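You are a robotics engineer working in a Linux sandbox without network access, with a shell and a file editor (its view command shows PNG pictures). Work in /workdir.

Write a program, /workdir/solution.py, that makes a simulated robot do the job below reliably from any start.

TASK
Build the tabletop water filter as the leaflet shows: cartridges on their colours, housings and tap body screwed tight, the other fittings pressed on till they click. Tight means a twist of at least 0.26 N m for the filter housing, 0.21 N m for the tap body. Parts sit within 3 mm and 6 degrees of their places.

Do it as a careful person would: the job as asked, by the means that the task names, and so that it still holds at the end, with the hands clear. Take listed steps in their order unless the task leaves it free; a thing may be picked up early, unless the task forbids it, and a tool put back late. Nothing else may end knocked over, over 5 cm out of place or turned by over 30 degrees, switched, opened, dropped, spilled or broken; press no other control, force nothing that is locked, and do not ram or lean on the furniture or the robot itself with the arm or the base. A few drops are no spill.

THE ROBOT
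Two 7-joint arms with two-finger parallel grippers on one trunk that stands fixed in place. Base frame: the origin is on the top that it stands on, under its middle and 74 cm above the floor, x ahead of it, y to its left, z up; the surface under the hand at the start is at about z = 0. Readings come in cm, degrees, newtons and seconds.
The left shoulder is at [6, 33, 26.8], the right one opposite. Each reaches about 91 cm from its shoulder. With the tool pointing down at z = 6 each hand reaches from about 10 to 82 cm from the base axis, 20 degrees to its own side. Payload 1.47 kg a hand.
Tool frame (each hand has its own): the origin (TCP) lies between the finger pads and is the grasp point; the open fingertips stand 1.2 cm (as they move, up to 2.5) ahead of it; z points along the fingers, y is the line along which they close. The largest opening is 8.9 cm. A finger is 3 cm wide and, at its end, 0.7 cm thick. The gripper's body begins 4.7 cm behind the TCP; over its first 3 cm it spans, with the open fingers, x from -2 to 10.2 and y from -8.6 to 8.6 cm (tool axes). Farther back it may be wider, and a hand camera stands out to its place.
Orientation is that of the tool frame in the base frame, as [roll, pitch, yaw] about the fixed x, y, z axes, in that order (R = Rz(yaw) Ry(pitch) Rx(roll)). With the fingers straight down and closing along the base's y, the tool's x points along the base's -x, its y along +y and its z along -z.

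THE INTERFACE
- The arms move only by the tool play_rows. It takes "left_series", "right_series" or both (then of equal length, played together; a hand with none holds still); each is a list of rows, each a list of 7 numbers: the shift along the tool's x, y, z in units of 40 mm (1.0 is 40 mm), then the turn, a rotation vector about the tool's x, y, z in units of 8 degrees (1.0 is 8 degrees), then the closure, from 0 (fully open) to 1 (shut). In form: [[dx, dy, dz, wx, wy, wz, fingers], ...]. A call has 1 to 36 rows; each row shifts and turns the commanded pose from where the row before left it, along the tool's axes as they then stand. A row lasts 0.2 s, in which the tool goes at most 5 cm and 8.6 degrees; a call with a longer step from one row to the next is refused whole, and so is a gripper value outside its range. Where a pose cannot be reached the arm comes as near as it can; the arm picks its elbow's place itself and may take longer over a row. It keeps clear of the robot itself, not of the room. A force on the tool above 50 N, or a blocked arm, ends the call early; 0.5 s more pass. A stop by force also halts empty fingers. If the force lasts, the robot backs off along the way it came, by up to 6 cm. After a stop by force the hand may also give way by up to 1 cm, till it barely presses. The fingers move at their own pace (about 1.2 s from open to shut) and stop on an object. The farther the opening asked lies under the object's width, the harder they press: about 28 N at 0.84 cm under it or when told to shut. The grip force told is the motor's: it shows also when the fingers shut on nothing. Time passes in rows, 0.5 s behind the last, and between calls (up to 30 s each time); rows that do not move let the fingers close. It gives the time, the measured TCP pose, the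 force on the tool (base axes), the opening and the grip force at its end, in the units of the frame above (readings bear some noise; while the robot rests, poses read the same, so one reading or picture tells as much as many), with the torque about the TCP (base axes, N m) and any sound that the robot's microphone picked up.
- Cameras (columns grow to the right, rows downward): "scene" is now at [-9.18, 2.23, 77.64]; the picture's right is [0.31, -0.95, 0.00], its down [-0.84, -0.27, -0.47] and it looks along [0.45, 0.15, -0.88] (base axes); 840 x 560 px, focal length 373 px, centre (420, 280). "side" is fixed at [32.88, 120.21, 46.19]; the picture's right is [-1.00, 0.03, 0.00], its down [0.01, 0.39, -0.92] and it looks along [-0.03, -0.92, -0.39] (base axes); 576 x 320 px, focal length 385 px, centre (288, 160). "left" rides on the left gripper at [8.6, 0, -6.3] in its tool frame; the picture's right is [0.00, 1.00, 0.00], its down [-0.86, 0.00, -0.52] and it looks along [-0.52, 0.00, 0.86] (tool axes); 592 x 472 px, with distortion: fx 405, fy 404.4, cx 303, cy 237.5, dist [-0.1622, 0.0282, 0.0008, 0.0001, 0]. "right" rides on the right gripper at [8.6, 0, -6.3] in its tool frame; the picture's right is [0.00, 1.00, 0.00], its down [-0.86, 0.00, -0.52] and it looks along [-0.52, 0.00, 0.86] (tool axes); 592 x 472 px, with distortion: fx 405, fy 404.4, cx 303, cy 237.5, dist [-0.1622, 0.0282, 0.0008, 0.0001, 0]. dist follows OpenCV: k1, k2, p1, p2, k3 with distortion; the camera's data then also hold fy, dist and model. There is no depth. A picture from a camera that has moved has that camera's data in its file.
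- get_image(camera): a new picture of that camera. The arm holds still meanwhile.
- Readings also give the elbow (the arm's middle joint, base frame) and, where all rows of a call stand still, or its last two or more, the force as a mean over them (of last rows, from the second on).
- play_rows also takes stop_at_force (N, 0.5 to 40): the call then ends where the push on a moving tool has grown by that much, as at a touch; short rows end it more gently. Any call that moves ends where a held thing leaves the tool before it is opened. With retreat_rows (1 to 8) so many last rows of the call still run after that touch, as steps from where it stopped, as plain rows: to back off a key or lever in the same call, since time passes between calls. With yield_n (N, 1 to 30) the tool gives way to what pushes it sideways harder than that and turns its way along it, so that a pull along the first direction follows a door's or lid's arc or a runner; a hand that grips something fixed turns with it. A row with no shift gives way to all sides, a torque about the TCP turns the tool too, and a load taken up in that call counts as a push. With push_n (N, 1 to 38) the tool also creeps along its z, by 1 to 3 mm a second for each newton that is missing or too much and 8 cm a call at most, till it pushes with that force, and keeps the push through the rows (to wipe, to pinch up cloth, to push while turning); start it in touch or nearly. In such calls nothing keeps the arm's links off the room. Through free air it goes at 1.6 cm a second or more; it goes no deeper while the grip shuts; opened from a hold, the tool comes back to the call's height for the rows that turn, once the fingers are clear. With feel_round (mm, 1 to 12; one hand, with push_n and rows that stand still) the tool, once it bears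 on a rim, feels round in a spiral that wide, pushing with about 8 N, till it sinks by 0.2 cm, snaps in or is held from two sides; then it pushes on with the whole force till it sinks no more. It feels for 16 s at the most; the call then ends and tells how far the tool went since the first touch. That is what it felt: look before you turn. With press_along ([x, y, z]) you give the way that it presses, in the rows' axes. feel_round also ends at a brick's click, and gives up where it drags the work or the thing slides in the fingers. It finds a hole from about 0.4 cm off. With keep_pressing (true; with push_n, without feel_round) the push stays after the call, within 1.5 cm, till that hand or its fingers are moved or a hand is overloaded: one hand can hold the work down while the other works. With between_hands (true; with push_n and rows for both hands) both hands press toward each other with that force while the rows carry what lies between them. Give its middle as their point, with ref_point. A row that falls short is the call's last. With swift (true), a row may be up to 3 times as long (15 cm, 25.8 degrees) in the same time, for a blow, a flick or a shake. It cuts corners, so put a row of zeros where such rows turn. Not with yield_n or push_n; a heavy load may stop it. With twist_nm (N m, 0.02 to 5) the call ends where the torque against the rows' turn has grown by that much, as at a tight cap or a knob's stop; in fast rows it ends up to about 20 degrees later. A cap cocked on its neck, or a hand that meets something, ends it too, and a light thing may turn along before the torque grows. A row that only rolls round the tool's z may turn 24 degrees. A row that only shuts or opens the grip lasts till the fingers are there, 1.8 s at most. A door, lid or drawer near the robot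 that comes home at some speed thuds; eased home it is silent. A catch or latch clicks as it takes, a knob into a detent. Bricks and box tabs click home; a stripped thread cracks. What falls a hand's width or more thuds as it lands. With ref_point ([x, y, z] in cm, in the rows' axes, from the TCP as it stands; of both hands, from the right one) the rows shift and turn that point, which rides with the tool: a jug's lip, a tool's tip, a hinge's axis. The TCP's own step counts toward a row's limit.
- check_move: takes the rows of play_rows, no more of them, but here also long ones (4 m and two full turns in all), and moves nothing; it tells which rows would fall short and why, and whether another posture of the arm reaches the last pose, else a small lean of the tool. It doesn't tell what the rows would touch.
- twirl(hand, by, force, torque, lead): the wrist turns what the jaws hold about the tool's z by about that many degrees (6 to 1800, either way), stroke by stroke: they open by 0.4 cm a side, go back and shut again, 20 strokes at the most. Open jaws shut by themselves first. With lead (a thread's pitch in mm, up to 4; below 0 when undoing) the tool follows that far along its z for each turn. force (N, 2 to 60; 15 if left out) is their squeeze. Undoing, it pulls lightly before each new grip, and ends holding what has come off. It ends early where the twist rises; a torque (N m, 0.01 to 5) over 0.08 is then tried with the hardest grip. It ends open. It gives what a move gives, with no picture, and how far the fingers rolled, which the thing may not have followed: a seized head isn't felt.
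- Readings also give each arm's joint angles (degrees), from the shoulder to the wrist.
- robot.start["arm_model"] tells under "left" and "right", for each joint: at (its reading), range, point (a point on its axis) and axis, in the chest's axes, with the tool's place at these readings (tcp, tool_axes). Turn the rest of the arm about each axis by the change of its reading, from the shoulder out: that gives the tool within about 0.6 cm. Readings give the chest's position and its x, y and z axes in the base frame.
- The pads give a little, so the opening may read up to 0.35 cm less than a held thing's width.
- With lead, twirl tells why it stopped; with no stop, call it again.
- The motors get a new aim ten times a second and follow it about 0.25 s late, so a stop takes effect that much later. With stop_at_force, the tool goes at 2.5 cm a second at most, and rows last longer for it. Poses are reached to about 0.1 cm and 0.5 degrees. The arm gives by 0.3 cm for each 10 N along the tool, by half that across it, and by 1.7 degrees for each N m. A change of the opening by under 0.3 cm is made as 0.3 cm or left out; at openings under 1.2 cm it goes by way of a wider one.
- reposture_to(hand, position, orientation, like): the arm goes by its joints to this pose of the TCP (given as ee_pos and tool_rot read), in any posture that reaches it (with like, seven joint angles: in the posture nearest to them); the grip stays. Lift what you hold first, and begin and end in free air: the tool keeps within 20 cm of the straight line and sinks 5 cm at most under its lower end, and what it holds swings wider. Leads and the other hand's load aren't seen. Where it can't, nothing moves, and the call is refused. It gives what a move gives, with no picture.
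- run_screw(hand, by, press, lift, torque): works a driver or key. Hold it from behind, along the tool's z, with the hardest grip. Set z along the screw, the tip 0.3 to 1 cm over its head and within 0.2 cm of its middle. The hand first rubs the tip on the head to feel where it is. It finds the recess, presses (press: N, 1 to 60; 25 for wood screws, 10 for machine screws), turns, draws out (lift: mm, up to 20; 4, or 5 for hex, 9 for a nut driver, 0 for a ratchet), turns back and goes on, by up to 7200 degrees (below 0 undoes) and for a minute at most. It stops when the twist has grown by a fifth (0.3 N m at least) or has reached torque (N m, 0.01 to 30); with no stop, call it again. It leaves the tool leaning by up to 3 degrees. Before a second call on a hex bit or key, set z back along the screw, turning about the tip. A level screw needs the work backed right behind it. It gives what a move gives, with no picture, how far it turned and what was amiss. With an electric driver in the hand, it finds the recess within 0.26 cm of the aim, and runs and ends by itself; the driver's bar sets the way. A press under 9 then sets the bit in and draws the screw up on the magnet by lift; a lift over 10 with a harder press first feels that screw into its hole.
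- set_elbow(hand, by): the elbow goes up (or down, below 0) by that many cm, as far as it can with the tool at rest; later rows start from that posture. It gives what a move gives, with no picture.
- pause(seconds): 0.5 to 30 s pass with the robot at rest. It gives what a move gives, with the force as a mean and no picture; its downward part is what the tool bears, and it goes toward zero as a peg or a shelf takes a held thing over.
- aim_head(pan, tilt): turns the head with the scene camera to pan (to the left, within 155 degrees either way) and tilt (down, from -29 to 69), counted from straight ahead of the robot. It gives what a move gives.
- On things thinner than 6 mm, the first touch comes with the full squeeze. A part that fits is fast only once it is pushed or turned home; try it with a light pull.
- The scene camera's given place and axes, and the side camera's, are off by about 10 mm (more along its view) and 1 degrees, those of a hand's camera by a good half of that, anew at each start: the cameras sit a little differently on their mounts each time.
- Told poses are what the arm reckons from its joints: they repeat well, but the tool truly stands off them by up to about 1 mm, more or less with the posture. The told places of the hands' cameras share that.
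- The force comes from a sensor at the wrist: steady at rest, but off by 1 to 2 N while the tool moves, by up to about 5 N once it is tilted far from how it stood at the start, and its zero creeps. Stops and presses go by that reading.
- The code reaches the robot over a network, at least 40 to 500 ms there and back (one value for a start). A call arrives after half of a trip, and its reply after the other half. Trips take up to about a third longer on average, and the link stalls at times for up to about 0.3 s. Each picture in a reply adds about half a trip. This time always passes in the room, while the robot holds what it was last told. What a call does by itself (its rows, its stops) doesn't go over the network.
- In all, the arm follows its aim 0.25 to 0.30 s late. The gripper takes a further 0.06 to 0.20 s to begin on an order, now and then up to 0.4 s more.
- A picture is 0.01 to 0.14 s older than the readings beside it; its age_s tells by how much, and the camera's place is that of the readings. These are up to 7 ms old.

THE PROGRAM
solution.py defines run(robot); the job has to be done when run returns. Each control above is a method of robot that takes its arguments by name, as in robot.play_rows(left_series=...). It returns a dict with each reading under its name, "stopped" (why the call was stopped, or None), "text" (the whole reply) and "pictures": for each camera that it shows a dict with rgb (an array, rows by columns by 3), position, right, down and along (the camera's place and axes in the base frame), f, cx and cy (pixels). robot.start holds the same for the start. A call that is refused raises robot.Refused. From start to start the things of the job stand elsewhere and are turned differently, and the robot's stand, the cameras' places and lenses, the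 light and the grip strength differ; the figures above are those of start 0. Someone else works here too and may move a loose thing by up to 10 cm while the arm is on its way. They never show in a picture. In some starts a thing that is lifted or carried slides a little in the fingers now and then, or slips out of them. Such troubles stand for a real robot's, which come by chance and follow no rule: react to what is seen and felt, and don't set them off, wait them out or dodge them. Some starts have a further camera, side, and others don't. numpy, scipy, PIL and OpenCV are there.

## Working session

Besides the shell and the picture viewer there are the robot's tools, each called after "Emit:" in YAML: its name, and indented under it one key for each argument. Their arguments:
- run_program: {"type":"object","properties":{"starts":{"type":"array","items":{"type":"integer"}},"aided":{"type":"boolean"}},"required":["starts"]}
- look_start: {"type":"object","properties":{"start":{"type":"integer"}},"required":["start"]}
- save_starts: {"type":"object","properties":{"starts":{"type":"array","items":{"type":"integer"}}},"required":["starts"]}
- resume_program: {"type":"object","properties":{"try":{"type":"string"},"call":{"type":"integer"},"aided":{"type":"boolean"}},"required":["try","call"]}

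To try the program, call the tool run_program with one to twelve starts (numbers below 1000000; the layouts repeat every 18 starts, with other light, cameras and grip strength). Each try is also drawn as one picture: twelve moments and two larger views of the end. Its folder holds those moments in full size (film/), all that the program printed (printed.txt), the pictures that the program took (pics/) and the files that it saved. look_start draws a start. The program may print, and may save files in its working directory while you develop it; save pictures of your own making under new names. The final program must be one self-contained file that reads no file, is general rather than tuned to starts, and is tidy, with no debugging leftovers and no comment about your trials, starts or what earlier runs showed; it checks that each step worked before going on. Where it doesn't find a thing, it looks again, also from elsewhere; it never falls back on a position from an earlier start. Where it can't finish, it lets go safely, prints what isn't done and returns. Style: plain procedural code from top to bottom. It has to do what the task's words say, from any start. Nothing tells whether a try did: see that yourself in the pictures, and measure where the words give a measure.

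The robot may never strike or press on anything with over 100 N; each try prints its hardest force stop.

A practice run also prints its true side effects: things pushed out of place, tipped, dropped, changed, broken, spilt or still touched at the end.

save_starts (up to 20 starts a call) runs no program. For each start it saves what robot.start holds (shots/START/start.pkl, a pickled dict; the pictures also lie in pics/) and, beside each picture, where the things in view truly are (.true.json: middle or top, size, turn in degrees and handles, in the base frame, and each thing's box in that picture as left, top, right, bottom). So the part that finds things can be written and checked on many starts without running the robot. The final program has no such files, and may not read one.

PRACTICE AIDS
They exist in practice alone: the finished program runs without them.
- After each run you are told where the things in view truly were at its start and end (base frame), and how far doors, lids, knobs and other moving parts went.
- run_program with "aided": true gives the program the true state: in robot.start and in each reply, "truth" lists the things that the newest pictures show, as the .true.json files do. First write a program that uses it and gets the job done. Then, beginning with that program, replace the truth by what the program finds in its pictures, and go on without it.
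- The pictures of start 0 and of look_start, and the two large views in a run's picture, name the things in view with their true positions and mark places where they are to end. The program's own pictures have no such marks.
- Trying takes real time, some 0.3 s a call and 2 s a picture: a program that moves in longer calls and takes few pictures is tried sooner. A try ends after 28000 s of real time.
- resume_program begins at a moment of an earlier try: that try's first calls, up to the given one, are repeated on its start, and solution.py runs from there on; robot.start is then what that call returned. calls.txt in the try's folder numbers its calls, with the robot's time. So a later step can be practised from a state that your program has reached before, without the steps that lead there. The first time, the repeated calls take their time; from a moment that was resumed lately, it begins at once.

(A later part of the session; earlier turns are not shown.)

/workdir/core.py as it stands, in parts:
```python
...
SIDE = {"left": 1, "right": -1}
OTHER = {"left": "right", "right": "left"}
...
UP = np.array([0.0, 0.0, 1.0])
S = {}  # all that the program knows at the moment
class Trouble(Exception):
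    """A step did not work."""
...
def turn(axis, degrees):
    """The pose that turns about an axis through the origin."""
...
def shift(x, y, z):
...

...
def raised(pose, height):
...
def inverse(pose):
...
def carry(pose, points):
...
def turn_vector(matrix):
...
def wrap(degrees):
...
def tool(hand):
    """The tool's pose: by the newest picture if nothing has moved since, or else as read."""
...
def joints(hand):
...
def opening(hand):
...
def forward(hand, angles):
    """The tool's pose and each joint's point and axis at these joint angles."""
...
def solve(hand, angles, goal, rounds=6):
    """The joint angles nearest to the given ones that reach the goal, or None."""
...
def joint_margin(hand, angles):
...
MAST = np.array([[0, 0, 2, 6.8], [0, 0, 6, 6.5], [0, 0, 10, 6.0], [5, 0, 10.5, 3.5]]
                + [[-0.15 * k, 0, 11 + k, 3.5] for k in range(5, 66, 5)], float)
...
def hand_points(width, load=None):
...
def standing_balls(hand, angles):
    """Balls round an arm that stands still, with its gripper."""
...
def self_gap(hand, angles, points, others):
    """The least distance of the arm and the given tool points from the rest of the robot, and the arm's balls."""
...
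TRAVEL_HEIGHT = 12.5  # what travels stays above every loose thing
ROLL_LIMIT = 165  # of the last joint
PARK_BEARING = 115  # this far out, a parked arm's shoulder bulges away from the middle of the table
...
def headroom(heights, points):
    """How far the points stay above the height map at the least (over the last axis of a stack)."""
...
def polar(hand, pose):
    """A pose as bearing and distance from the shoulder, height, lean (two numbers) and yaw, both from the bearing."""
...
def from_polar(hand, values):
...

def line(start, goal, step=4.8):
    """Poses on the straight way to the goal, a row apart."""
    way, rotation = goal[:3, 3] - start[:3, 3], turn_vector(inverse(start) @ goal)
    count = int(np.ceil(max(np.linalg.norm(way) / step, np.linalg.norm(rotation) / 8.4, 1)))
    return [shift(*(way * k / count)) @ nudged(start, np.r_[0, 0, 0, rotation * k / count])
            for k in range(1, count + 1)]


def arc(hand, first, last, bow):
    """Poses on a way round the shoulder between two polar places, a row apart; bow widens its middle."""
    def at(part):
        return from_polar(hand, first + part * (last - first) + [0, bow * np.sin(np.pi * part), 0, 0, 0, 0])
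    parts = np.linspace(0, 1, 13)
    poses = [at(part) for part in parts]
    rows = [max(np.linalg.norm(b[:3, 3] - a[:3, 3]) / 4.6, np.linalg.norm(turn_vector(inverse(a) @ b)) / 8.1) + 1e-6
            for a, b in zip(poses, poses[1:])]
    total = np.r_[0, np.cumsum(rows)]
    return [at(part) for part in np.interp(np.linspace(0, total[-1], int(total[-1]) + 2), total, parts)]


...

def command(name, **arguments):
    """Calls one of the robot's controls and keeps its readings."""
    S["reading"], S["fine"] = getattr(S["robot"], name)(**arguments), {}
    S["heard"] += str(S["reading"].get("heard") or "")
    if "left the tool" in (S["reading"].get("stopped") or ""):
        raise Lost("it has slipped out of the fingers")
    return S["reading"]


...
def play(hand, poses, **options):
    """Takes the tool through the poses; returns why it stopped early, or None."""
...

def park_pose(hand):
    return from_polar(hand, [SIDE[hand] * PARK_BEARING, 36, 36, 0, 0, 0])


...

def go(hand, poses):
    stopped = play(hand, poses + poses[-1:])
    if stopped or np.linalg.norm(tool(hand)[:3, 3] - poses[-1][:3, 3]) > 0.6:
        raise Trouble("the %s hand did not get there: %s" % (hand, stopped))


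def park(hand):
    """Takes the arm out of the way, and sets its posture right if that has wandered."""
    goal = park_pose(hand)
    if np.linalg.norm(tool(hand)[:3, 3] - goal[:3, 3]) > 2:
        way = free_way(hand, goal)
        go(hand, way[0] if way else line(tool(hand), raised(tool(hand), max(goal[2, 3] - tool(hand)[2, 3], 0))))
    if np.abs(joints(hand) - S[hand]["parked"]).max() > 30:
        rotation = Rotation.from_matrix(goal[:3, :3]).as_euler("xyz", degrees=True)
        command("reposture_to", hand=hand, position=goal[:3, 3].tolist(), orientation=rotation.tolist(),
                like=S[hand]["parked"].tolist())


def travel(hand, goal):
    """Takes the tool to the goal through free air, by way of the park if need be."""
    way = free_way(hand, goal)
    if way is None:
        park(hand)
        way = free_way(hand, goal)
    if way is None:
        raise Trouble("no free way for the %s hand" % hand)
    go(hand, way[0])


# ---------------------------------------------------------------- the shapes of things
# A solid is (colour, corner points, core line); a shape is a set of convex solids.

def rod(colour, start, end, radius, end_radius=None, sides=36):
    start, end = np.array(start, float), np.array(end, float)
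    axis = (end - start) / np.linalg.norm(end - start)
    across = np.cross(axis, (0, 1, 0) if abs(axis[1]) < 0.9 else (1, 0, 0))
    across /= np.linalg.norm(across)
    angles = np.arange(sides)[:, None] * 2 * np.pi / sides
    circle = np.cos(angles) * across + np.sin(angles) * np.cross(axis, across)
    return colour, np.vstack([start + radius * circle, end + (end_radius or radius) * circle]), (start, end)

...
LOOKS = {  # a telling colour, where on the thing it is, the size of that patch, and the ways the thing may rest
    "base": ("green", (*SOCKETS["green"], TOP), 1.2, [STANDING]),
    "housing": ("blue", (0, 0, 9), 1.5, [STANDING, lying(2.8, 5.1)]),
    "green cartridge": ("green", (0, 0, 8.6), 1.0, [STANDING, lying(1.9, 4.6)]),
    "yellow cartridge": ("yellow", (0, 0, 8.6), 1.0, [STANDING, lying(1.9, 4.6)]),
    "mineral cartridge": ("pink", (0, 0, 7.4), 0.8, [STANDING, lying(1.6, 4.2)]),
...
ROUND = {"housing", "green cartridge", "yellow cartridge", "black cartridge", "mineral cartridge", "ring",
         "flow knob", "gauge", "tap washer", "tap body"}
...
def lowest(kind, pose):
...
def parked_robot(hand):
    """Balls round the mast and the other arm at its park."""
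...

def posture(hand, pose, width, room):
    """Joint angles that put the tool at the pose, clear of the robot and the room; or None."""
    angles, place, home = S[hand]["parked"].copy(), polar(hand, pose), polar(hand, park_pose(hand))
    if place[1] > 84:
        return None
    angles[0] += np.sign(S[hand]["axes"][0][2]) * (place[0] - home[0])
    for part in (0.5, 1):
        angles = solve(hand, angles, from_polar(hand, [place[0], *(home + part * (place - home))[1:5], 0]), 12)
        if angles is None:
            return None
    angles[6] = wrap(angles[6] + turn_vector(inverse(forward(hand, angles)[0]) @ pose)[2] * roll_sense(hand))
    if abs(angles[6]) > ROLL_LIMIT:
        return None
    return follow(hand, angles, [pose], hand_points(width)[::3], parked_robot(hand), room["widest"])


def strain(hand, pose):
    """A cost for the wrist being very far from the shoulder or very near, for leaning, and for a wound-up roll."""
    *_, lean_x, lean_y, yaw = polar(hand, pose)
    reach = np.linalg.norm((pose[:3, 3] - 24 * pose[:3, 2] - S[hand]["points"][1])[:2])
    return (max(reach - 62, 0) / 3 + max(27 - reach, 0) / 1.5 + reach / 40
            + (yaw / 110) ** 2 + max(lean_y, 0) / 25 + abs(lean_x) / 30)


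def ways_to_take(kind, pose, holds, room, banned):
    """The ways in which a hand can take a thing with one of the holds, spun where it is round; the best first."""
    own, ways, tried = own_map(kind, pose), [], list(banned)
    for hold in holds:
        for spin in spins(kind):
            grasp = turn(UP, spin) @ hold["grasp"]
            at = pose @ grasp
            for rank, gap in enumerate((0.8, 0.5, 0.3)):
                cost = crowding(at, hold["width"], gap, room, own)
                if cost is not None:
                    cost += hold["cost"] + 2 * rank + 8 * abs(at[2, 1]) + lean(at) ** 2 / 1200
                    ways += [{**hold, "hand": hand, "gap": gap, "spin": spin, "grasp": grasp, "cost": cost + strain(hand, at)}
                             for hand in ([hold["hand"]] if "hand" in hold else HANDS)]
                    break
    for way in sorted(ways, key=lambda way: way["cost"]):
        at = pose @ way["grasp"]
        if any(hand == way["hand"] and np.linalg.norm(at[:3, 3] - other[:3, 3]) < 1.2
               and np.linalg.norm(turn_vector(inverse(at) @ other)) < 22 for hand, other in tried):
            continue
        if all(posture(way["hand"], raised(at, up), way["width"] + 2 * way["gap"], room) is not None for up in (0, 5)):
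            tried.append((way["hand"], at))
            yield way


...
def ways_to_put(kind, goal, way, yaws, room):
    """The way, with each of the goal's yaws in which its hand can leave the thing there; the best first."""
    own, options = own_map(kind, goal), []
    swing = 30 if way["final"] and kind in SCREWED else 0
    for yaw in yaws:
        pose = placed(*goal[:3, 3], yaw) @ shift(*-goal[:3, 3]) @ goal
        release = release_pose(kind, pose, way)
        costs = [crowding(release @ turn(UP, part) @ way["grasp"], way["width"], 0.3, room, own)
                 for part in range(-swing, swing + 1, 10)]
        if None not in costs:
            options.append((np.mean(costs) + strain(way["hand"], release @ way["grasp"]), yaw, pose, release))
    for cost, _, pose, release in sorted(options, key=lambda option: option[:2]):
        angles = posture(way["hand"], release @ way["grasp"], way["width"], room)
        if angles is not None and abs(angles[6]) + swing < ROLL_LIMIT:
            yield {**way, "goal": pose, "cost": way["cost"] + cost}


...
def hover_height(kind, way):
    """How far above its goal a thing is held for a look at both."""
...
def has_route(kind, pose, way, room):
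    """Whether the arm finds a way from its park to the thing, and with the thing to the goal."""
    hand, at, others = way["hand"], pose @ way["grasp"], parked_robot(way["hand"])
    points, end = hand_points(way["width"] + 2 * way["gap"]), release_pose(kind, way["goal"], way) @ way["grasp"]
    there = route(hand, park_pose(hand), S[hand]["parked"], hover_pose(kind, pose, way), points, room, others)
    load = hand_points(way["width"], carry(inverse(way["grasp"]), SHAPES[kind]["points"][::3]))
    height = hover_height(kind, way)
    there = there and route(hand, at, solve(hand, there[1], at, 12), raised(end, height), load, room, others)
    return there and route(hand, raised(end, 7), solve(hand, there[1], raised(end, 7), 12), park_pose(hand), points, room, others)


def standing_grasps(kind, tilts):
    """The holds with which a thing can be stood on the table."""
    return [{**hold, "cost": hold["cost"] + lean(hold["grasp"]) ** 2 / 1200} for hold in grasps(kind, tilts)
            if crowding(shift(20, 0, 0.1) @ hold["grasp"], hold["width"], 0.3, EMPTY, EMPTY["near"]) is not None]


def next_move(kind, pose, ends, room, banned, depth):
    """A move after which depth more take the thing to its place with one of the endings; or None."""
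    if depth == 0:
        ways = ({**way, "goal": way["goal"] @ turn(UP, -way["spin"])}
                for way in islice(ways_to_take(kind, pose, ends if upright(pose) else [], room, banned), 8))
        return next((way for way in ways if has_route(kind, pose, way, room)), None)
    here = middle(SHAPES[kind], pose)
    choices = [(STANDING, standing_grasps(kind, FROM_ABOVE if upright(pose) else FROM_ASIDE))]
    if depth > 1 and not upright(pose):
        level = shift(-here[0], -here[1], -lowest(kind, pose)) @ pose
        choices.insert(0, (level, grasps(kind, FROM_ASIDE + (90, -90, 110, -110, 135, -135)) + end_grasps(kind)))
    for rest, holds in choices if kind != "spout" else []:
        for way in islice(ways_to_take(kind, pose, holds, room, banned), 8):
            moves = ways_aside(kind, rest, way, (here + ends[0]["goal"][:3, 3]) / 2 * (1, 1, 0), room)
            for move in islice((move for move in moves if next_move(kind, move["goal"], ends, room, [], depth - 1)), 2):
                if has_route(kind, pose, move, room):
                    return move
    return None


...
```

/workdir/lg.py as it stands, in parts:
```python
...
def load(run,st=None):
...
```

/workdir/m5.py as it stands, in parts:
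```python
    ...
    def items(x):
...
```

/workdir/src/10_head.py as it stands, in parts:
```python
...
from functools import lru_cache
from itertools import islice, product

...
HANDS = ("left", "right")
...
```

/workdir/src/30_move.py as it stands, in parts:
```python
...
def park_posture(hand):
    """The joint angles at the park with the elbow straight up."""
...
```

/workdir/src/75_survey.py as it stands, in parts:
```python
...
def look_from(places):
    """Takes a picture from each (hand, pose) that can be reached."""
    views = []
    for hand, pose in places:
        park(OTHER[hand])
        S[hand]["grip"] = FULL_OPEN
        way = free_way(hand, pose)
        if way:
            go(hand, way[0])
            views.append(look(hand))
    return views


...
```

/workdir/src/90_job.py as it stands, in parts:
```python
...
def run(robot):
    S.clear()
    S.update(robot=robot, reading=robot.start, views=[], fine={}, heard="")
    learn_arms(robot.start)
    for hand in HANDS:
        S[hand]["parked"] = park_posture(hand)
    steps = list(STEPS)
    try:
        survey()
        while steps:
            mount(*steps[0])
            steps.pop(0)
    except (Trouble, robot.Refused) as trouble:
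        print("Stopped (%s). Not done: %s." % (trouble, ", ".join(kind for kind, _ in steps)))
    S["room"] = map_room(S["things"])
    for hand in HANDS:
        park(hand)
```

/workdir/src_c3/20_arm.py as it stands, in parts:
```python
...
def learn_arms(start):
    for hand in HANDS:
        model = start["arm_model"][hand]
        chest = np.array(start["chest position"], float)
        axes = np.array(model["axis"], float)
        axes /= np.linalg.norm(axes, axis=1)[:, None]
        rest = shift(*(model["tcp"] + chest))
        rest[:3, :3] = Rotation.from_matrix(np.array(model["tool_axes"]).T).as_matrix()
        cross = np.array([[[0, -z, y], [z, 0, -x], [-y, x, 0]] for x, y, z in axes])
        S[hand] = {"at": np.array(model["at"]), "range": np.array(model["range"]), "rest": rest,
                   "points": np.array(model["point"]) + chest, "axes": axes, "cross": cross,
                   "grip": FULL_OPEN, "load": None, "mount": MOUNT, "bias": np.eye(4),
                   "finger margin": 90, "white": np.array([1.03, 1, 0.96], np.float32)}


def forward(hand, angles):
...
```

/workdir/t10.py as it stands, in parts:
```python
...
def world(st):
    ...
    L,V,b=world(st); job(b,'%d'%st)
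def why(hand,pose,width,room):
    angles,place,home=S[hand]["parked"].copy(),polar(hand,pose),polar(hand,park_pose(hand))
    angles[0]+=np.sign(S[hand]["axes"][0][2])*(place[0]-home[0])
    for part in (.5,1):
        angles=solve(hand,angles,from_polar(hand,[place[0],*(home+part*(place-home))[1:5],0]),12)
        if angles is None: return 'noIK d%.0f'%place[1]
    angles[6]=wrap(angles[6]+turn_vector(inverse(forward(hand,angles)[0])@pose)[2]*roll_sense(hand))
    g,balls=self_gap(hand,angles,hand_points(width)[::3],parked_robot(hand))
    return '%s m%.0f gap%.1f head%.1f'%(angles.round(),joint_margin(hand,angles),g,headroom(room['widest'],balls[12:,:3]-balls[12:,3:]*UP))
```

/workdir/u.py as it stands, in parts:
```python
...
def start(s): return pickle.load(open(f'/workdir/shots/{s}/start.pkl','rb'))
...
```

```bash
cd /workdir; cat lg.py; cat > t18.py <<'E'
from dv import *
for d in sorted(glob.glob('runs/00[3-8]*')):
    try: L=lg.load(int(d[5:8]),int(d.split('start')[1]))
    except Exception as e: continue
    last=L[0][2]
    for n,kw,r,cpu in L[1:]:
        if n in('reposture_to','set_elbow'):
            h=kw['hand']; print(d,n,np.round(last[h+'_joint angles']), '->', r if isinstance(r,str) else (np.round(r[h+'_joint angles']),round(r['t']-last['t']-cpu,1), r['text'].split('\n')[-1][:150]))
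        if isinstance(r,dict) and 'left_ee_pos' in r: last=r
L=lg.load(8,14); last=L[0][2]
for i,(n,kw,r,cpu) in enumerate(L[1:100]):
    if isinstance(r,dict) and 'left_ee_pos' in r:
        h='left' if 'left_series' in kw else 'right'
        print(i+1,n[:4],h[0],len(kw.get(h+'_series',[])),'cpu %.1f dt %.1f'%(cpu,r['t']-last['t']),np.round(r[h+'_joint angles'])); last=r
E
python3 t18.py | head -90
```

```text
import pickle,glob,numpy as np
def load(run,st=None):
    d=glob.glob(f'/workdir/runs/{run:03d}_start{"*" if st is None else st}')[0]
    f=open(d+'/log.pkl','rb'); out=[]
    while True:
        try: out.append(pickle.load(f))
        except Exception: break
    return out
def pics(L):
    """[(hand, picture, readings before, truth)]"""
    out=[]; rd=L[0][2]
    for n,kw,r,cpu in L[1:]:
        if isinstance(r,str): continue
        if n=='get_image': out.append((kw['camera'],r['pictures'][kw['camera']],rd,r.get('truth')))
        elif 'left_ee_pos' in r: rd=r
    return out
runs/008_start12 reposture_to [-70. -28. -33. 117. -15.  88.  15.] -> (array([-116.,  -23.,    0.,  118.,    0.,   85.,   -0.]), 1.7, 'head pan, tilt: [21.1, 62.1]')
runs/008_start12 reposture_to [-80. -26. -26. 117. -11.  87.  11.] -> (array([-116.,  -22.,    0.,  117.,    0.,   85.,   -0.]), 1.6, 'head pan, tilt: [21.1, 62.1]')
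runs/008_start13 reposture_to [-70. -29. -33. 117. -16.  88.  16.] -> (array([-111.,  -23.,   -3.,  117.,   -1.,   85.,    1.]), 1.6, 'head pan, tilt: [22.2, 60.0]')
runs/008_start13 reposture_to [-62. -32. -39. 117. -19.  89.  19.] -> (array([-111.,  -23.,   -3.,  117.,   -1.,   85.,    1.]), 1.8, 'head pan, tilt: [22.2, 60.0]')
runs/008_start13 reposture_to [-151.  -26.   27.  117.   12.   86.  -12.] -> (array([-112.,  -22.,   -3.,  117.,   -1.,   85.,    1.]), 1.5, 'stops so far: 1, the hardest at 52 N')
runs/008_start14 reposture_to [-48. -38. -46. 116. -26.  92.  27.] -> (array([-111.,  -22.,   -3.,  117.,   -1.,   85.,    1.]), 2.7, 'head pan, tilt: [-9.1, 62.7]')
runs/008_start14 reposture_to [-48. -39. -46. 116. -27.  93.  27.] -> (array([-111.,  -23.,   -3.,  118.,   -1.,   85.,    1.]), 2.5, 'head pan, tilt: [-9.1, 62.7]')
runs/008_start14 reposture_to [-58. -33. -41. 117. -21.  90.  21.] -> (array([-111.,  -23.,   -3.,  118.,   -1.,   85.,    1.]), 2.3, 'stops so far: 1, the hardest at 50 N')
runs/008_start14 reposture_to [-80. -26. -27. 117. -11.  86.  12.] -> (array([-111.,  -23.,   -3.,  118.,   -1.,   85.,    1.]), 1.9, 'stops so far: 1, the hardest at 50 N')
runs/008_start14 reposture_to [-35.  34. 118. 105. -28.  89. -29.] -> (array([-111.,  -22.,   -3.,  117.,   -1.,   86.,    1.]), 4.0, 'stops so far: 1, the hardest at 50 N')
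1 play r 34 cpu 0.1 dt 7.7 [-36. -46. -42. 119. -38.  82.  22.]
2 play r 3 cpu 0.0 dt 1.6 [-43. -46. -41. 119. -38.  82.  32.]
4 play l 17 cpu 0.0 dt 5.3 [ 30. -31.  18. 121.  12.  70. -11.]
6 play l 10 cpu 0.0 dt 4.0 [  3. -29.  -2. 121.  -2.  70.   1.]
8 play l 10 cpu 0.0 dt 4.0 [-24. -32. -22. 121. -15.  71.  13.]
10 play l 10 cpu 0.0 dt 3.9 [-53. -40. -37. 119. -30.  78.  26.]
12 play r 26 cpu 0.0 dt 7.9 [ 42. -29.   9. 121.   6.  70.  -5.]
14 play r 10 cpu 0.0 dt 4.6 [ 16. -29. -12. 121.  -8.  70.   6.]
16 play r 10 cpu 0.0 dt 3.8 [-12. -35. -30. 121. -22.  73.  19.]
18 play r 19 cpu 2.3 dt 8.1 [ 25. -14.  28. 133.   8.  60. 104.]
20 play r 15 cpu 0.0 dt 4.9 [ 36. -13.  17. 133.   4.  59.  -4.]
22 play r 15 cpu 0.0 dt 4.8 [  47.  -13.    7.  133.    2.   59. -112.]
24 play r 28 cpu 0.4 dt 7.8 [-13.  -2. -36.  92.  -1.  81.   1.]
26 play r 13 cpu 0.0 dt 5.2 [-48. -38. -46. 116. -26.  92.  27.]
27 repo r 0 cpu 0.0 dt 2.7 [-111.  -22.   -3.  117.   -1.   85.    1.]
28 play l 34 cpu 0.0 dt 8.0 [  53.  -13.   -1.  133.   -0.   60. -107.]
29 play l 2 cpu 0.0 dt 1.4 [  55.  -12.    1.  133.    0.   59. -110.]
31 play l 15 cpu 0.0 dt 4.9 [ 47. -13.   9. 133.   3.  60.  -3.]
33 play l 15 cpu 0.0 dt 4.8 [ 33. -14.  22. 133.   6.  59. 105.]
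35 play l 20 cpu 0.4 dt 6.3 [-14.  -1. -36.  91.  -1.  82.   1.]
37 play l 13 cpu 0.0 dt 4.4 [-48. -39. -46. 116. -27.  93.  27.]
38 repo r 0 cpu 0.0 dt 2.5 [-111.  -22.   -3.  117.   -1.   85.    1.]
39 play l 18 cpu 23.9 dt 28.6 [-59. -32.  42. 166.  20.  56. -30.]
41 play l 11 cpu 0.1 dt 4.1 [-63. -22.  46. 168.  20.  44. -25.]
42 play l 1 cpu 0.0 dt 1.8 [-63. -22.  46. 168.  20.  44. -25.]
43 play l 18 cpu 0.0 dt 4.8 [-32. -31.  99. 129.  30.  66. -29.]
45 play l 5 cpu 0.2 dt 3.1 [-44. -34. 107. 120.  30.  77. -29.]
47 play l 7 cpu 0.3 dt 3.6 [-46. -36. 110. 121.  32.  75. -29.]
48 play l 1 cpu 0.0 dt 1.4 [-46. -36. 110. 121.  32.  75. -29.]
49 play l 3 cpu 0.0 dt 1.7 [-39. -30. 100. 117.  26.  83. -25.]
51 play l 28 cpu 1.1 dt 8.4 [-135.  -24.   16.  118.    6.   86.   -6.]
52 play l 34 cpu 0.1 dt 8.0 [-19.  25.  81. 117. -33.  50.  20.]
53 play l 10 cpu 0.0 dt 3.0 [ 21.  29.  64. 127. -47.  33.  30.]
54 play l 3 cpu 0.0 dt 1.7 [ 12.  25.  76. 126. -39.  38.  24.]
55 play l 6 cpu 0.8 dt 3.0 [ 39.  28.  49. 123. -53.  35.  68.]
57 play l 11 cpu 0.1 dt 4.0 [ 43.  32.  44. 122. -59.  32.  73.]
58 play l 1 cpu 0.0 dt 1.9 [ 43.  32.  44. 122. -59.  32.  73.]
59 play l 12 cpu 0.0 dt 3.5 [ -4.  -3.  60. 147.   8.  20.  -6.]
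61 play l 15 cpu 0.2 dt 3.8 [ -5.   4.  59. 148. -12.  14.   8.]
62 play l 3 cpu 0.0 dt 4.5 [  0.   8.  51. 148. -24.  14.  17.]
63 play l 1 cpu 0.0 dt 1.2 [  0.   8.  51. 148. -24.  14.  17.]
64 play l 3 cpu 0.0 dt 1.4 [  0.   8.  52. 148. -23.  13.  17.]
65 play l 6 cpu 0.0 dt 2.0 [  0.   8.  52. 148. -24.  13.  17.]
66 play l 1 cpu 0.0 dt 1.7 [  0.   8.  52. 148. -24.  13.  17.]
67 play l 3 cpu 0.0 dt 1.7 [  0. -11.  57. 146.  20.  27. -15.]
69 play l 24 cpu 1.2 dt 7.7 [ 39.  40.  55. 111. -76.  64. -70.]
71 play l 11 cpu 0.1 dt 4.1 [ 41.  45.  52. 110. -78.  63. -71.]
72 play l 1 cpu 0.0 dt 1.9 [ 41.  45.  52. 110. -78.  63. -71.]
73 play l 34 cpu 0.1 dt 8.0 [ 44.  37.  36. 105. -81.  86. 138.]
74 play l 3 cpu 0.0 dt 1.6 [ 46.  45.  33. 104. -85.  84. 144.]
76 play l 10 cpu 0.2 dt 4.2 [ 48.  48.  31. 103. -87.  84. 144.]
77 play l 1 cpu 0.0 dt 1.4 [ 47.  48.  31. 103. -87.  83. 144.]
78 play l 3 cpu 0.0 dt 1.7 [ 45.  38.  34. 106. -82.  84. 138.]
79 play l 34 cpu 0.3 dt 8.2 [-58. -33. -41. 117. -21.  90.  21.]
80 repo r 0 cpu 0.0 dt 2.3 [-111.  -23.   -3.  117.   -1.   85.    1.]
81 play r 26 cpu 0.0 dt 6.3 [-75. -20. 106. 137.  30.  41.  78.]
83 play r 10 cpu 0.1 dt 3.8 [-85. -25. 117. 137.  38.  38.  70.]
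84 play r 1 cpu 0.0 dt 1.9 [-85. -25. 117. 137.  38.  38.  70.]
85 play r 30 cpu 0.0 dt 7.1 [ 24. -29.  36. 160.  22.  46. -84.]
87 play r 15 cpu 0.1 dt 3.7 [ 24. -24.  36. 162.  24.  40. -85.]
88 play r 3 cpu 0.0 dt 6.7 [ 24. -22.  36. 163.  25.  37. -86.]
89 play r 1 cpu 0.0 dt 1.2 [ 24. -23.  35. 163.  25.  37. -86.]
90 play r 6 cpu 0.0 dt 2.1 [ 24. -22.  36. 163.  25.  37. -86.]
91 play r 6 cpu 0.0 dt 2.1 [ 24. -22.  36. 163.  24.  37. -86.]
92 play r 6 cpu 0.0 dt 2.2 [ 24. -22.  35. 163.  24.  37. -86.]
93 play r 7 cpu 0.0 dt 2.5 [ 24. -22.  35. 163.  24.  36. -86.]
94 play r 1 cpu 0.0 dt 1.4 [ 25. -22.  35. 163.  24.  37. -86.]
95 play r 3 cpu 0.0 dt 2.5 [ 26. -34.  30. 158.  22.  54. -86.]
97 play r 32 cpu 5.5 dt 13.8 [-80. -26. -27. 117. -11.  86.  12.]
98 repo r 0 cpu 0.0 dt 1.9 [-111.  -23.   -3.  118.   -1.   85.    1.]
99 play l 34 cpu 0.1 dt 8.1 [ 38.  56.  53.  70. -44.  74.  20.]
```

```bash
cd /workdir; cat > t19.py <<'E'
from t11 import *
for st in range(15):
    world(st); o='%d '%st
    for t in S['things']:
        if t['kind'].endswith('elbow'): p=t['pose']; o+=' | %s zrow %s low %.2f z %.2f'%(t['kind'][:3],np.degrees(np.arcsin(p[2,:3])).round(),lowest(t['kind'],p),p[2,3])
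    print(o)
E
python3 t19.py; python3 - <<'E'
import json,glob
for st in (0,2,6,14):
    for f in glob.glob('/workdir/shots/%d/**/*scene.true.json'%st,recursive=True):
        T=json.load(open(f)); T=T if isinstance(T,list) else T.get('things',T)
        print(st,[{k:v for k,v in t.items() if k!='box'} for t in T if 'elbow' in t['name']])
E
```

```text
0  | red zrow [84.  6. -0.] low 0.00 z 0.90 | ora zrow [84.  6. -0.] low 0.50 z 1.40
1  | red zrow [84.  6. -0.] low 0.00 z 0.91 | ora zrow [84.  6. -0.] low 0.00 z 0.90
2  | red zrow [84.  6.  0.] low 0.00 z 0.90 | ora zrow [ 71. -19.   0.] low 0.00 z 0.90
3  | red zrow [84.  6.  0.] low 0.50 z 1.40 | ora zrow [84.  6.  0.] low 0.00 z 0.90
4  | red zrow [84.  6. -0.] low 0.00 z 0.91 | ora zrow [84.  6. -0.] low 0.00 z 0.91
5  | red zrow [84.  6. -0.] low 0.00 z 0.90 | ora zrow [84.  6. -0.] low 0.00 z 0.90
6  | red zrow [ 71. -19.  -0.] low 0.00 z 0.90 | ora zrow [84.  6.  0.] low 0.00 z 0.90
7  | red zrow [84.  6. -0.] low 0.00 z 0.91 | ora zrow [84.  6.  0.] low 0.50 z 1.40
8  | red zrow [84.  6.  0.] low 0.00 z 0.90 | ora zrow [84.  6. -0.] low 0.00 z 0.90
9  | red zrow [84.  6. -0.] low 0.00 z 0.91 | ora zrow [84.  6. -0.] low 0.00 z 0.90
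10  | red zrow [84.  6.  0.] low 0.00 z 0.90 | ora zrow [84.  6.  0.] low 0.00 z 0.90
11  | red zrow [84.  6. -0.] low 0.00 z 0.90 | ora zrow [84.  6.  0.] low 0.00 z 0.90
12  | red zrow [84.  6.  0.] low 0.00 z 0.90 | ora zrow [84.  6.  0.] low 0.00 z 0.90
13  | red zrow [84.  6. -0.] low 0.00 z 0.91 | ora zrow [84.  6. -0.] low 0.00 z 0.90
14  | red zrow [ 71. -19.   0.] low 0.00 z 0.90 | ora zrow [84.  6.  0.] low 0.00 z 0.90
0 [{'name': 'red elbow', 'centre': [20.3, 31.5, 0.8], 'size': [1.8, 2.8, 3.4], 'yaw': -48.0, 'tilt': 90, 'foot_top_z': [-0.2, 1.9]}, {'name': 'orange elbow', 'centre': [24.0, -3.2, 1.4], 'size': [1.8, 2.8, 3.4], 'yaw': 9.0, 'tilt': 89, 'foot_top_z': [0.2, 2.5]}]
2 [{'name': 'red elbow', 'centre': [16.2, -5.6, 0.8], 'size': [1.8, 2.8, 3.4], 'yaw': 69.0, 'tilt': 90, 'foot_top_z': [-0.2, 1.9]}, {'name': 'orange elbow', 'centre': [31.9, -22.4, 1.2], 'size': [1.8, 2.8, 3.4], 'yaw': 98.0, 'tilt': 90, 'foot_top_z': [-0.3, 2.7]}]
6 [{'name': 'red elbow', 'centre': [23.8, -24.0, 1.1], 'size': [1.8, 2.8, 3.4], 'yaw': 122.0, 'tilt': 90, 'foot_top_z': [-0.3, 2.5]}]
14 [{'name': 'red elbow', 'centre': [43.9, -23.9, 1.2], 'size': [1.8, 2.8, 3.4], 'yaw': 108.0, 'tilt': 90, 'foot_top_z': [-0.3, 2.6]}, {'name': 'orange elbow', 'centre': [20.6, -21.5, 0.8], 'size': [1.8, 2.8, 3.4], 'yaw': -114.0, 'tilt': 90, 'foot_top_z': [-0.2, 1.9]}]
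```

```bash
cd /workdir; cp -r src src_c6; python3 - <<'E'
s=open('src/30_move.py').read()
a=s.index('def arc('); b=s.index('def command(')
s=s[:a]+'''def through(start, corners):
    """Poses on the straight ways from corner to corner, a row apart."""
    poses = [start]
    for corner in corners:
        if np.abs(corner - poses[-1]).max() > 1e-3:
            poses += line(poses[-1], corner)
    return poses[1:]


def roll_sense(hand):
    """1 where the last joint turns the tool about its z, -1 where against it."""
    return np.sign(S[hand]["axes"][6] @ S[hand]["rest"][:3, 2])


def lean(pose):
    return np.degrees(np.arccos(np.clip(-pose[2, 2], -1, 1)))


def posture(hand, pose):
    """The joint angles that put the tool at the pose with the elbow up, or None."""
    angles, place = np.array([0, 0, 0, 100.0, 0, 80, 0]), polar(hand, pose)
    home = polar(hand, forward(hand, angles)[0])
    angles[0] = np.sign(S[hand]["axes"][0][2]) * wrap(place[0] - home[0])
    angles[6] = roll_sense(hand) * home[5]
    for part in (0.5, 1):
        if angles is not None and place[1] < 84:
            angles = solve(hand, angles, from_polar(hand, [place[0], *(home + part * (place - home))[1:5], 0]), 12)
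    if angles is None or place[1] >= 84:
        return None
    angles[6] = wrap(angles[6] + turn_vector(inverse(forward(hand, angles)[0]) @ pose)[2] * roll_sense(hand))
    return angles if abs(angles[6]) < ROLL_LIMIT else None


def is_clear(hand, angles, points, others, room):
    """Whether the arm keeps off its joints' ends, the rest of the robot and the room."""
    if angles is None or joint_margin(hand, angles) < 6:
        return False
    apart, balls = self_gap(hand, angles, points[::3], others)
    return apart > 1 and headroom(room["widest"], balls[12:, :3] - balls[12:, 3:] * UP) > 0.5


def follow(hand, angles, poses, points, others, room):
    """The joint angles after rows through the poses, or None where the arm cannot go or would touch something."""
    for pose in poses:
        angles = None if angles is None else solve(hand, angles, pose)
        if not is_clear(hand, angles, points, others, room):
            return None
    return angles


def rest_of_robot(hand):
    return np.vstack([MAST, standing_balls(OTHER[hand], joints(OTHER[hand]))])


def lacking_height(pose, points, room, floor):
    """How far the tool has to be raised to be above the floor and well above all that is under it."""
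    skin = carry(pose, points)
    return max(2.2 - headroom(room["wide"], skin), floor - skin[:, 2].min())


def exits(pose, points, room, extra):
    """The ways from a pose to the height of travel, as corners: straight up, or first back along a leaning tool."""
    up = raised(pose, max(1.5 - headroom(room["roomy"], carry(pose, points)), 0))
    back = line(up, up @ shift(0, 0, -11), 1)
    free = lean(pose) > 10 and all(headroom(room["roomy"], carry(spot, points)) > 0.5 for spot in back)
    return [way + [raised(way[-1], max(lacking_height(way[-1], points, room, TRAVEL_HEIGHT) + extra, 0))]
            for way in [[pose], [pose, up, back[-1]]][:1 + free]]


def sweep(stops, step):
    """Joint angles on the even way from stop to stop, at most step apart."""
    return [angles for first, last in zip(stops, stops[1:])
            for angles in np.linspace(first, last, int(np.abs((last - first) * (1, 1, 1, 1, 1, 1, 0.4)).max() / step) + 2)[1:]]


def route(hand, start, angles, goal, points, room, others):
    """A free way to the goal: poses up, stops in joint angles, poses down, and the angles at its end; or None."""
    if np.linalg.norm((goal - start)[:2, 3]) < 6 and np.linalg.norm(turn_vector(inverse(start) @ goal)) < 35:
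        level = line(raised(start, max(goal[2, 3] - start[2, 3], 0)), raised(goal, max(start[2, 3] - goal[2, 3], 0)), 1)
        lift = max(0.8 - min(headroom(room["near"], carry(pose, points)) for pose in level), 0)
        poses = through(start, [raised(start, level[0][2, 3] + lift - start[2, 3]), raised(level[-1], lift), goal])
        end = follow(hand, angles, poses, points, others, room)
        if end is not None:
            return poses, [], [], end
    for extra in (0.5, 5, 12):
        for out, into in product(exits(start, points, room, extra), exits(goal, points, room, extra)):
            up, down = through(start, out), through(into[-1], into[::-1])
            first, last = follow(hand, angles, up, points, others, room), posture(hand, into[-1])
            end = follow(hand, last, down, points, others, room)
            if first is None or end is None:
                continue
            for stops in ([first, last], [first, np.r_[first[0], last[1:]], last], [first, np.r_[last[0], first[1:]], last]):
                if all(lacking_height(forward(hand, angles)[0], points, room, TRAVEL_HEIGHT) < 0.7
                       and is_clear(hand, angles, points, others, room) for angles in sweep(stops, 6)):
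                    return up, stops, down, end
    return None


'''+s[b:]
s=s.replace('''    S["reading"], S["fine"] = getattr(S["robot"], name)(**arguments), {}
''','''    try:
        S["reading"], S["fine"] = getattr(S["robot"], name)(**arguments), {}
    except S["robot"].Refused as refusal:
        raise Trouble("a move was refused: %s" % refusal) from None
''')
a=s.index('def park_pose(')
s=s[:a]+'''def go(hand, poses):
    stopped = poses and play(hand, poses + poses[-1:])
    if stopped or poses and np.linalg.norm(tool(hand)[:3, 3] - poses[-1][:3, 3]) > 0.6:
        raise Trouble("the %s hand did not get there: %s" % (hand, stopped))


def swing(hand, angles, pose):
    """Takes the arm by its joints to the pose, in the posture nearest to the angles."""
    rotation = Rotation.from_matrix(pose[:3, :3]).as_euler("xyz", degrees=True)
    if command("reposture_to", hand=hand, position=pose[:3, 3].tolist(), orientation=rotation.tolist(),
               like=angles.tolist())["stopped"]:
        raise Trouble("the %s arm was stopped" % hand)


def tool_points(hand):
    return hand_points(max(S[hand]["grip"], opening(hand)), S[hand]["load"])


def free_way(hand, goal):
    return route(hand, tool(hand), joints(hand), goal, tool_points(hand), S["room"], rest_of_robot(hand))


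def park_pose(hand):
    return from_polar(hand, [SIDE[hand] * PARK_BEARING, 42, 44, 0, 0, 0])


def travel(hand, goal, detour=True):
    """Takes the tool to the goal through free air: in rows if the posture stays good that way, or else by joints."""
    way = free_way(hand, goal)
    if way is None and detour:
        park(hand)
        way = free_way(hand, goal)
    if way is None:
        raise Trouble("no free way for the %s hand" % hand)
    up, stops, down, end = way
    across = [forward(hand, angles)[0] for angles in sweep(stops, 7.5)[:-1]]
    poses = through(tool(hand), up + across + down + [goal])
    by_rows = follow(hand, joints(hand), poses, tool_points(hand), rest_of_robot(hand), S["room"])
    if not stops or by_rows is not None and np.abs(by_rows - end).max() < 20:
        return go(hand, poses)
    go(hand, up)
    for angles in sweep(stops, 80):
        swing(hand, angles, forward(hand, angles)[0])
    go(hand, through(tool(hand), down + [goal]))


def park(hand):
    """Takes the arm out of the way."""
    if np.linalg.norm(tool(hand)[:3, 3] - park_pose(hand)[:3, 3]) > 2:
        travel(hand, park_pose(hand), False)
'''
s=s.replace('''def line(start, goal, step=4.8):''','''def line(start, goal, step=4.9):''')
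open('src/30_move.py','w').write(s)

s=open('src/70_plan.py').read()
a=s.index('def posture('); b=s.index('def strain(')
s=s[:a]+'''def reaches(hand, pose, width, room):
    """Whether the arm can hold the tool at the pose, clear of the robot and the room."""
    return is_clear(hand, posture(hand, pose), hand_points(width), parked_robot(hand), room)


'''+s[b:]
s=s.replace('''if all(posture(way["hand"], raised(at, up), way["width"] + 2 * way["gap"], room) is not None for up in (0, 5)):''','''if all(reaches(way["hand"], raised(at, up), way["width"] + 2 * way["gap"], room) for up in (0, 5)):''')
s=s.replace('''        angles = posture(way["hand"], release @ way["grasp"], way["width"], room)
        if angles is not None and abs(angles[6]) + swing < ROLL_LIMIT:
''','''        if all(reaches(way["hand"], release @ turn(UP, part) @ way["grasp"], way["width"], room) for part in {-stroke, stroke}):
''').replace('swing = 30 if','stroke = 30 if').replace('range(-swing, swing + 1, 10)','range(-stroke, stroke + 1, 10)')
a=s.index('    height = hover_height(kind, way)\n    there = there'); b=s.index('def standing_grasps')
s=s[:a]+'''    return there and route(hand, at, solve(hand, there[-1], at, 12), raised(end, hover_height(kind, way)), load, room, others)


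'''+s[b:]
s=s.replace('''        level = shift(-here[0], -here[1], -lowest(kind, pose)) @ pose
''','''        level = (shift(-here[0], -here[1], -lowest(kind, pose)) @ pose if kind in ROUND
                 else max(LOOKS[kind][3], key=lambda rest: rest[2, :3] @ pose[2, :3]))
''')
open('src/70_plan.py','w').write(s)
E
grep -n "park_posture" -r src x/*.py *.py | grep -v core.py | grep -v solution.py | cut -c1-80; python3 - <<'E'
import pickle
S=pickle.load(open('/workdir/w/w0.pkl','rb'))
for h in ('left','right'): print(S[h]['range'].T, S[h]['axes'][0], S[h]['at'])
E
```

```text
src/90_job.py:85:        S[hand]["parked"] = park_posture(hand)
x/e1.py:15:    for h in HANDS: S[h]['parked']=park_posture(h)
x/full.py:15:    for h in HANDS: S[h]['parked']=park_posture(h)
mkw.py:14:    for h in HANDS: S[h]['parked']=park_posture(h)
t10.py:7:    for h in HANDS: S[h]['parked']=park_posture(h)
[[-175. -116. -175.   -3. -175.  -95. -175.]
 [ 175.  118.  175.  181.  175.  178.  175.]] [ 0.  0. -1.] [-34.29 -15.5    9.26 121.22   2.55  74.04 153.96]
[[-175. -116. -175.   -3. -175.  -95. -175.]
 [ 175.  118.  175.  181.  175.  178.  175.]] [0. 0. 1.] [  42.66    5.66    7.66   95.07   -0.73   79.31 -129.51]
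```

```bash
cd /workdir; python3 - <<'E'
s=open('src/30_move.py').read()
s=s.replace('''def line(start, goal, step=4.9):
    """Poses on the straight way to the goal, a row apart."""
    way, rotation = goal[:3, 3] - start[:3, 3], turn_vector(inverse(start) @ goal)
    count = int(np.ceil(max(np.linalg.norm(way) / step, np.linalg.norm(rotation) / 8.4, 1)))
''','''def rows_apart(start, goal, step=4.9):
    return max(np.linalg.norm((goal - start)[:3, 3]) / step, np.linalg.norm(turn_vector(inverse(start) @ goal)) / 8.4)


def line(start, goal, step=4.9):
    """Poses on the straight way to the goal, a row apart."""
    way, rotation = goal[:3, 3] - start[:3, 3], turn_vector(inverse(start) @ goal)
    count = int(rows_apart(start, goal, step)) + 1
''')
s=s.replace('''    across = [forward(hand, angles)[0] for angles in sweep(stops, 7.5)[:-1]]
    poses = through(tool(hand), up + across + down + [goal])
''','''    corners = [tool(hand)] + up
    for pose, beyond in pairwise(forward(hand, angles)[0] for angles in sweep(stops, 1)):
        corners += [pose] * (rows_apart(corners[-1], beyond) > 1)
    poses = through(tool(hand), corners + [forward(hand, last)[0] for last in stops[-1:]] + down)
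''').replace('go(hand, through(tool(hand), down + [goal]))','go(hand, down)')
s=s.replace("for first, last in zip(stops, stops[1:])","for first, last in pairwise(stops)").replace("[pose] * (rows_apart(corners[-1], beyond) > 1)","[pose] if rows_apart(corners[-1], beyond) > 1 else []")
s=s.replace('''    angles, place = np.array([0, 0, 0, 100.0, 0, 80, 0]), polar(hand, pose)
    home = polar(hand, forward(hand, angles)[0])
''','''    angles, place = np.array([0, 0, 0, 100.0, 0, 80, 0]), polar(hand, pose)
    if place[1] > 84:
        return None
    home = polar(hand, forward(hand, angles)[0])
''').replace('''        if angles is not None and place[1] < 84:
            angles = solve(hand, angles, from_polar(hand, [place[0], *(home + part * (place - home))[1:5], 0]), 12)
    if angles is None or place[1] >= 84:
        return None
''','''        angles = solve(hand, angles, from_polar(hand, [place[0], *(home + part * (place - home))[1:5], 0]), 12)
        if angles is None:
            return None
''')
open('src/30_move.py','w').write(s)
s=open('src/10_head.py').read()
s=s.replace("from itertools import islice, product","from itertools import islice, pairwise, product")
open('src/10_head.py','w').write(s)
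s=open('src/20_arm.py').read()
s=s.replace('''"white": np.array([1.03, 1, 0.96], np.float32)}
''','''"white": np.array([1.03, 1, 0.96], np.float32)}
        S[hand]["parked"] = posture(hand, park_pose(hand))
''')
open('src/20_arm.py','w').write(s)
s=open('src/90_job.py').read()
s=s.replace('''    for hand in HANDS:
        S[hand]["parked"] = park_posture(hand)
''','')
open('src/90_job.py','w').write(s)
s=open('src/75_survey.py').read()
s=s.replace('''        way = free_way(hand, pose)
        if way:
            go(hand, way[0])
''','''        if free_way(hand, pose):
            travel(hand, pose)
''')
open('src/75_survey.py','w').write(s)
E
sed -i "/park_posture/d" x/full.py mkw.py; sed -i "s/park_posture(h)/posture(h,park_pose(h))/" t10.py
python3 - <<'E'
s=open('/workdir/t10.py').read()
a=s.index('def why(')
s=s[:a]+'''def why(hand,pose,width,room):
    angles=posture(hand,pose)
    if angles is None: return 'noIK %s'%polar(hand,pose).round()
    g,balls=self_gap(hand,angles,hand_points(width)[::3],parked_robot(hand))
    return '%s m%.0f gap%.1f head%.1f'%(angles.round(),joint_margin(hand,angles),g,headroom(room['widest'],balls[12:,:3]-balls[12:,3:]*UP))
'''
open('/workdir/t10.py','w').write(s)
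E
python3 --version; python3 build.py; python3 -c "
from t10 import *
world(0); print(S['left']['parked'],S['right']['parked'])"
(python3 t10.py 0 1 2 3 4 5 6 7 > v/p1.txt 2>&1 &) ; python3 t10.py 8 9 10 11 12 13 14 > v/p2.txt 2>&1; sleep 15; cat v/p1.txt v/p2.txt
```

```text
Python 3.13.15
[-115.01   -7.38    0.     89.9    -0.     97.47   -0.  ] [-115.01   -7.39   -0.     89.92   -0.     97.47   -0.02]
0 |rin l |rin l |rin l |yel l |bla l |gre l |hou l31/60 l |hou l55/35 l |hou l |tap l |dri l |min l45/45 l |dri l15/15 |tap r10/10 r30/60 r@-90 |flo r30/30@-90 |ora r45/45 r |red r16/16 r45/45 l30/30 |gau r |spo l 10s
1 |rin r15/15 |rin l15/15 |rin r15/15 |yel r |bla r |gre l |hou l30/60 r |hou l |hou l |tap r |dri r15/15 |min r45/45 l |dri r15/15 |tap r@-80 |flo r30/30@-130 |ora l45/45 r |red l4/4 r45/45 r |gau r |spo r 8s
2 |rin r |rin l |rin l |yel l |bla l |gre l |hou l20/70 l |hou l |hou l |tap r |dri r |min l46/45 l |dri r15/15 |tap r@-90 |flo r30/30@40 |ora l9/16 l31/60 l |red r4/4 l31/60 l |gau r15/15 |spo r 9s
3 |rin r |rin r |rin r |yel l |bla l |gre r |hou l20/70 r |hou r |hou r |tap r |dri r15/15 |min r46/45 r |dri r15/15 |tap r30/60 l@-80 |flo r30/30@40 |ora r4/4 l45/45 l |red r4/4 l45/45 l |gau l15/15 |spo r 9s
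4 |rin r15/15 |rin r15/15 |rin r15/15 |yel l |bla l |gre l |hou l22/70 l |hou l |hou l |tap r |dri r |min r20/20 l30/60 r |dri r15/15 |tap r@-100 |flo l30/30@50 |ora l4/4 l31/60 r |red l26/26 l45/45 l |gau r15/15 |spo r 9s
5 |rin r15/15 |rin r |rin r |yel l |bla l |gre r |hou l30/60 l |hou l |hou l |tap r15/15 |dri r |min r30/60 r |dri r15/15 |tap r l46/45 l@-80 |flo r30/30@-140 |ora r36/36 l21/70 l |red r4/4 l21/70 l |gau l15/15 |spo r 10s
6 |rin r15/15 |rin r |rin r |yel l |bla l |gre l |hou l30/60 l |hou l |hou l |tap r15/15 |dri r |min r45/45 r |dri r15/15 |tap r@-90 |flo l30/30@40 |ora r34/34 l31/60 l |red l19/6 l31/60 l |gau l |spo r 9s
7 |rin l |rin l |rin r |yel l |bla l |gre l |hou l30/60 l |hou l |hou l |tap l |dri l15/15 |min r45/45 r |dri l15/15 |tap l l30/60 l@-80 |flo r30/30@-140 |ora r4/4 l21/70 l |red l21/21 l21/70 r |gau r15/15 |spo r 10s
8 |rin l |rin r |rin r |yel l |bla l |gre l |hou l l45/45 l |hou l |hou l |tap r |dri r |min r22/22! l20/70 r |dri r15/15 |tap r10/10 l20/70 l@-80 |flo r30/30@80 |ora r21/21 l31/60 r |red r45/45 r |gau l |spo r 10s
9 |rin l |rin l15/15 |rin r |yel l |bla l |gre l |hou l31/60 l |hou l |hou l |tap l30/30 |dri r30/30 l |min l r46/45 r |dri l15/15 |tap r30/60 r@-90 |flo r30/30@50 |ora l31/60 r |red r6/6 l21/70 r |gau l |spo r 10s
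10 |rin r |rin r |rin l15/15 |yel l |bla l |gre l |hou l45/45 l |hou r41/60 l |hou l |tap r15/15 |dri l |min r30/60 r |dri r15/15 |tap r l30/60 l@-80 |flo r30/30@-140 |ora r16/16 r31/60 r30/30 |red l6/6 l45/45 l |gau l15/15 |spo r 11s
11 |rin l |rin l |rin r |yel r15/15 |bla l |gre l |hou l36/60 l |hou l |hou l |tap r |dri r |min l30/60 r |dri r15/15 |tap l20/70 l@-80 |flo l30/30@40 |ora r21/70 r |red r16/16 l31/60 r |gau l30/30 |spo r 8s
12 |rin l30/30 |rin l |rin l |yel l15/15 |bla l |gre l |hou FAIL(reache) |hou l |hou l |tap l |dri l |min l |dri l15/15 |tap l30/60 l@-80 |flo r30/30@50 |ora r21/70 r |red r21/70 r |gau l |spo l 7s
13 |rin l15/15 |rin l |rin l |yel l15/15 |bla l |gre l |hou FAIL(reache) |hou l |hou l |tap l |dri r |min l45/45 l |dri l15/15 |tap l@-80 |flo r30/30@40 |ora l14/14 r45/45 r |red r4/4 l31/60 r30/30 |gau r |spo r 10s
14 |rin l15/15 |rin r |rin r |yel l |bla l |gre l |hou l30/60 r |hou l |hou l |tap r |dri r |min r20/70 r |dri r15/15 |tap r45/45 l@-80 |flo l30/30@40 |ora l45/45 r |red r9/16 r45/45 l |gau l |spo r 9s
```

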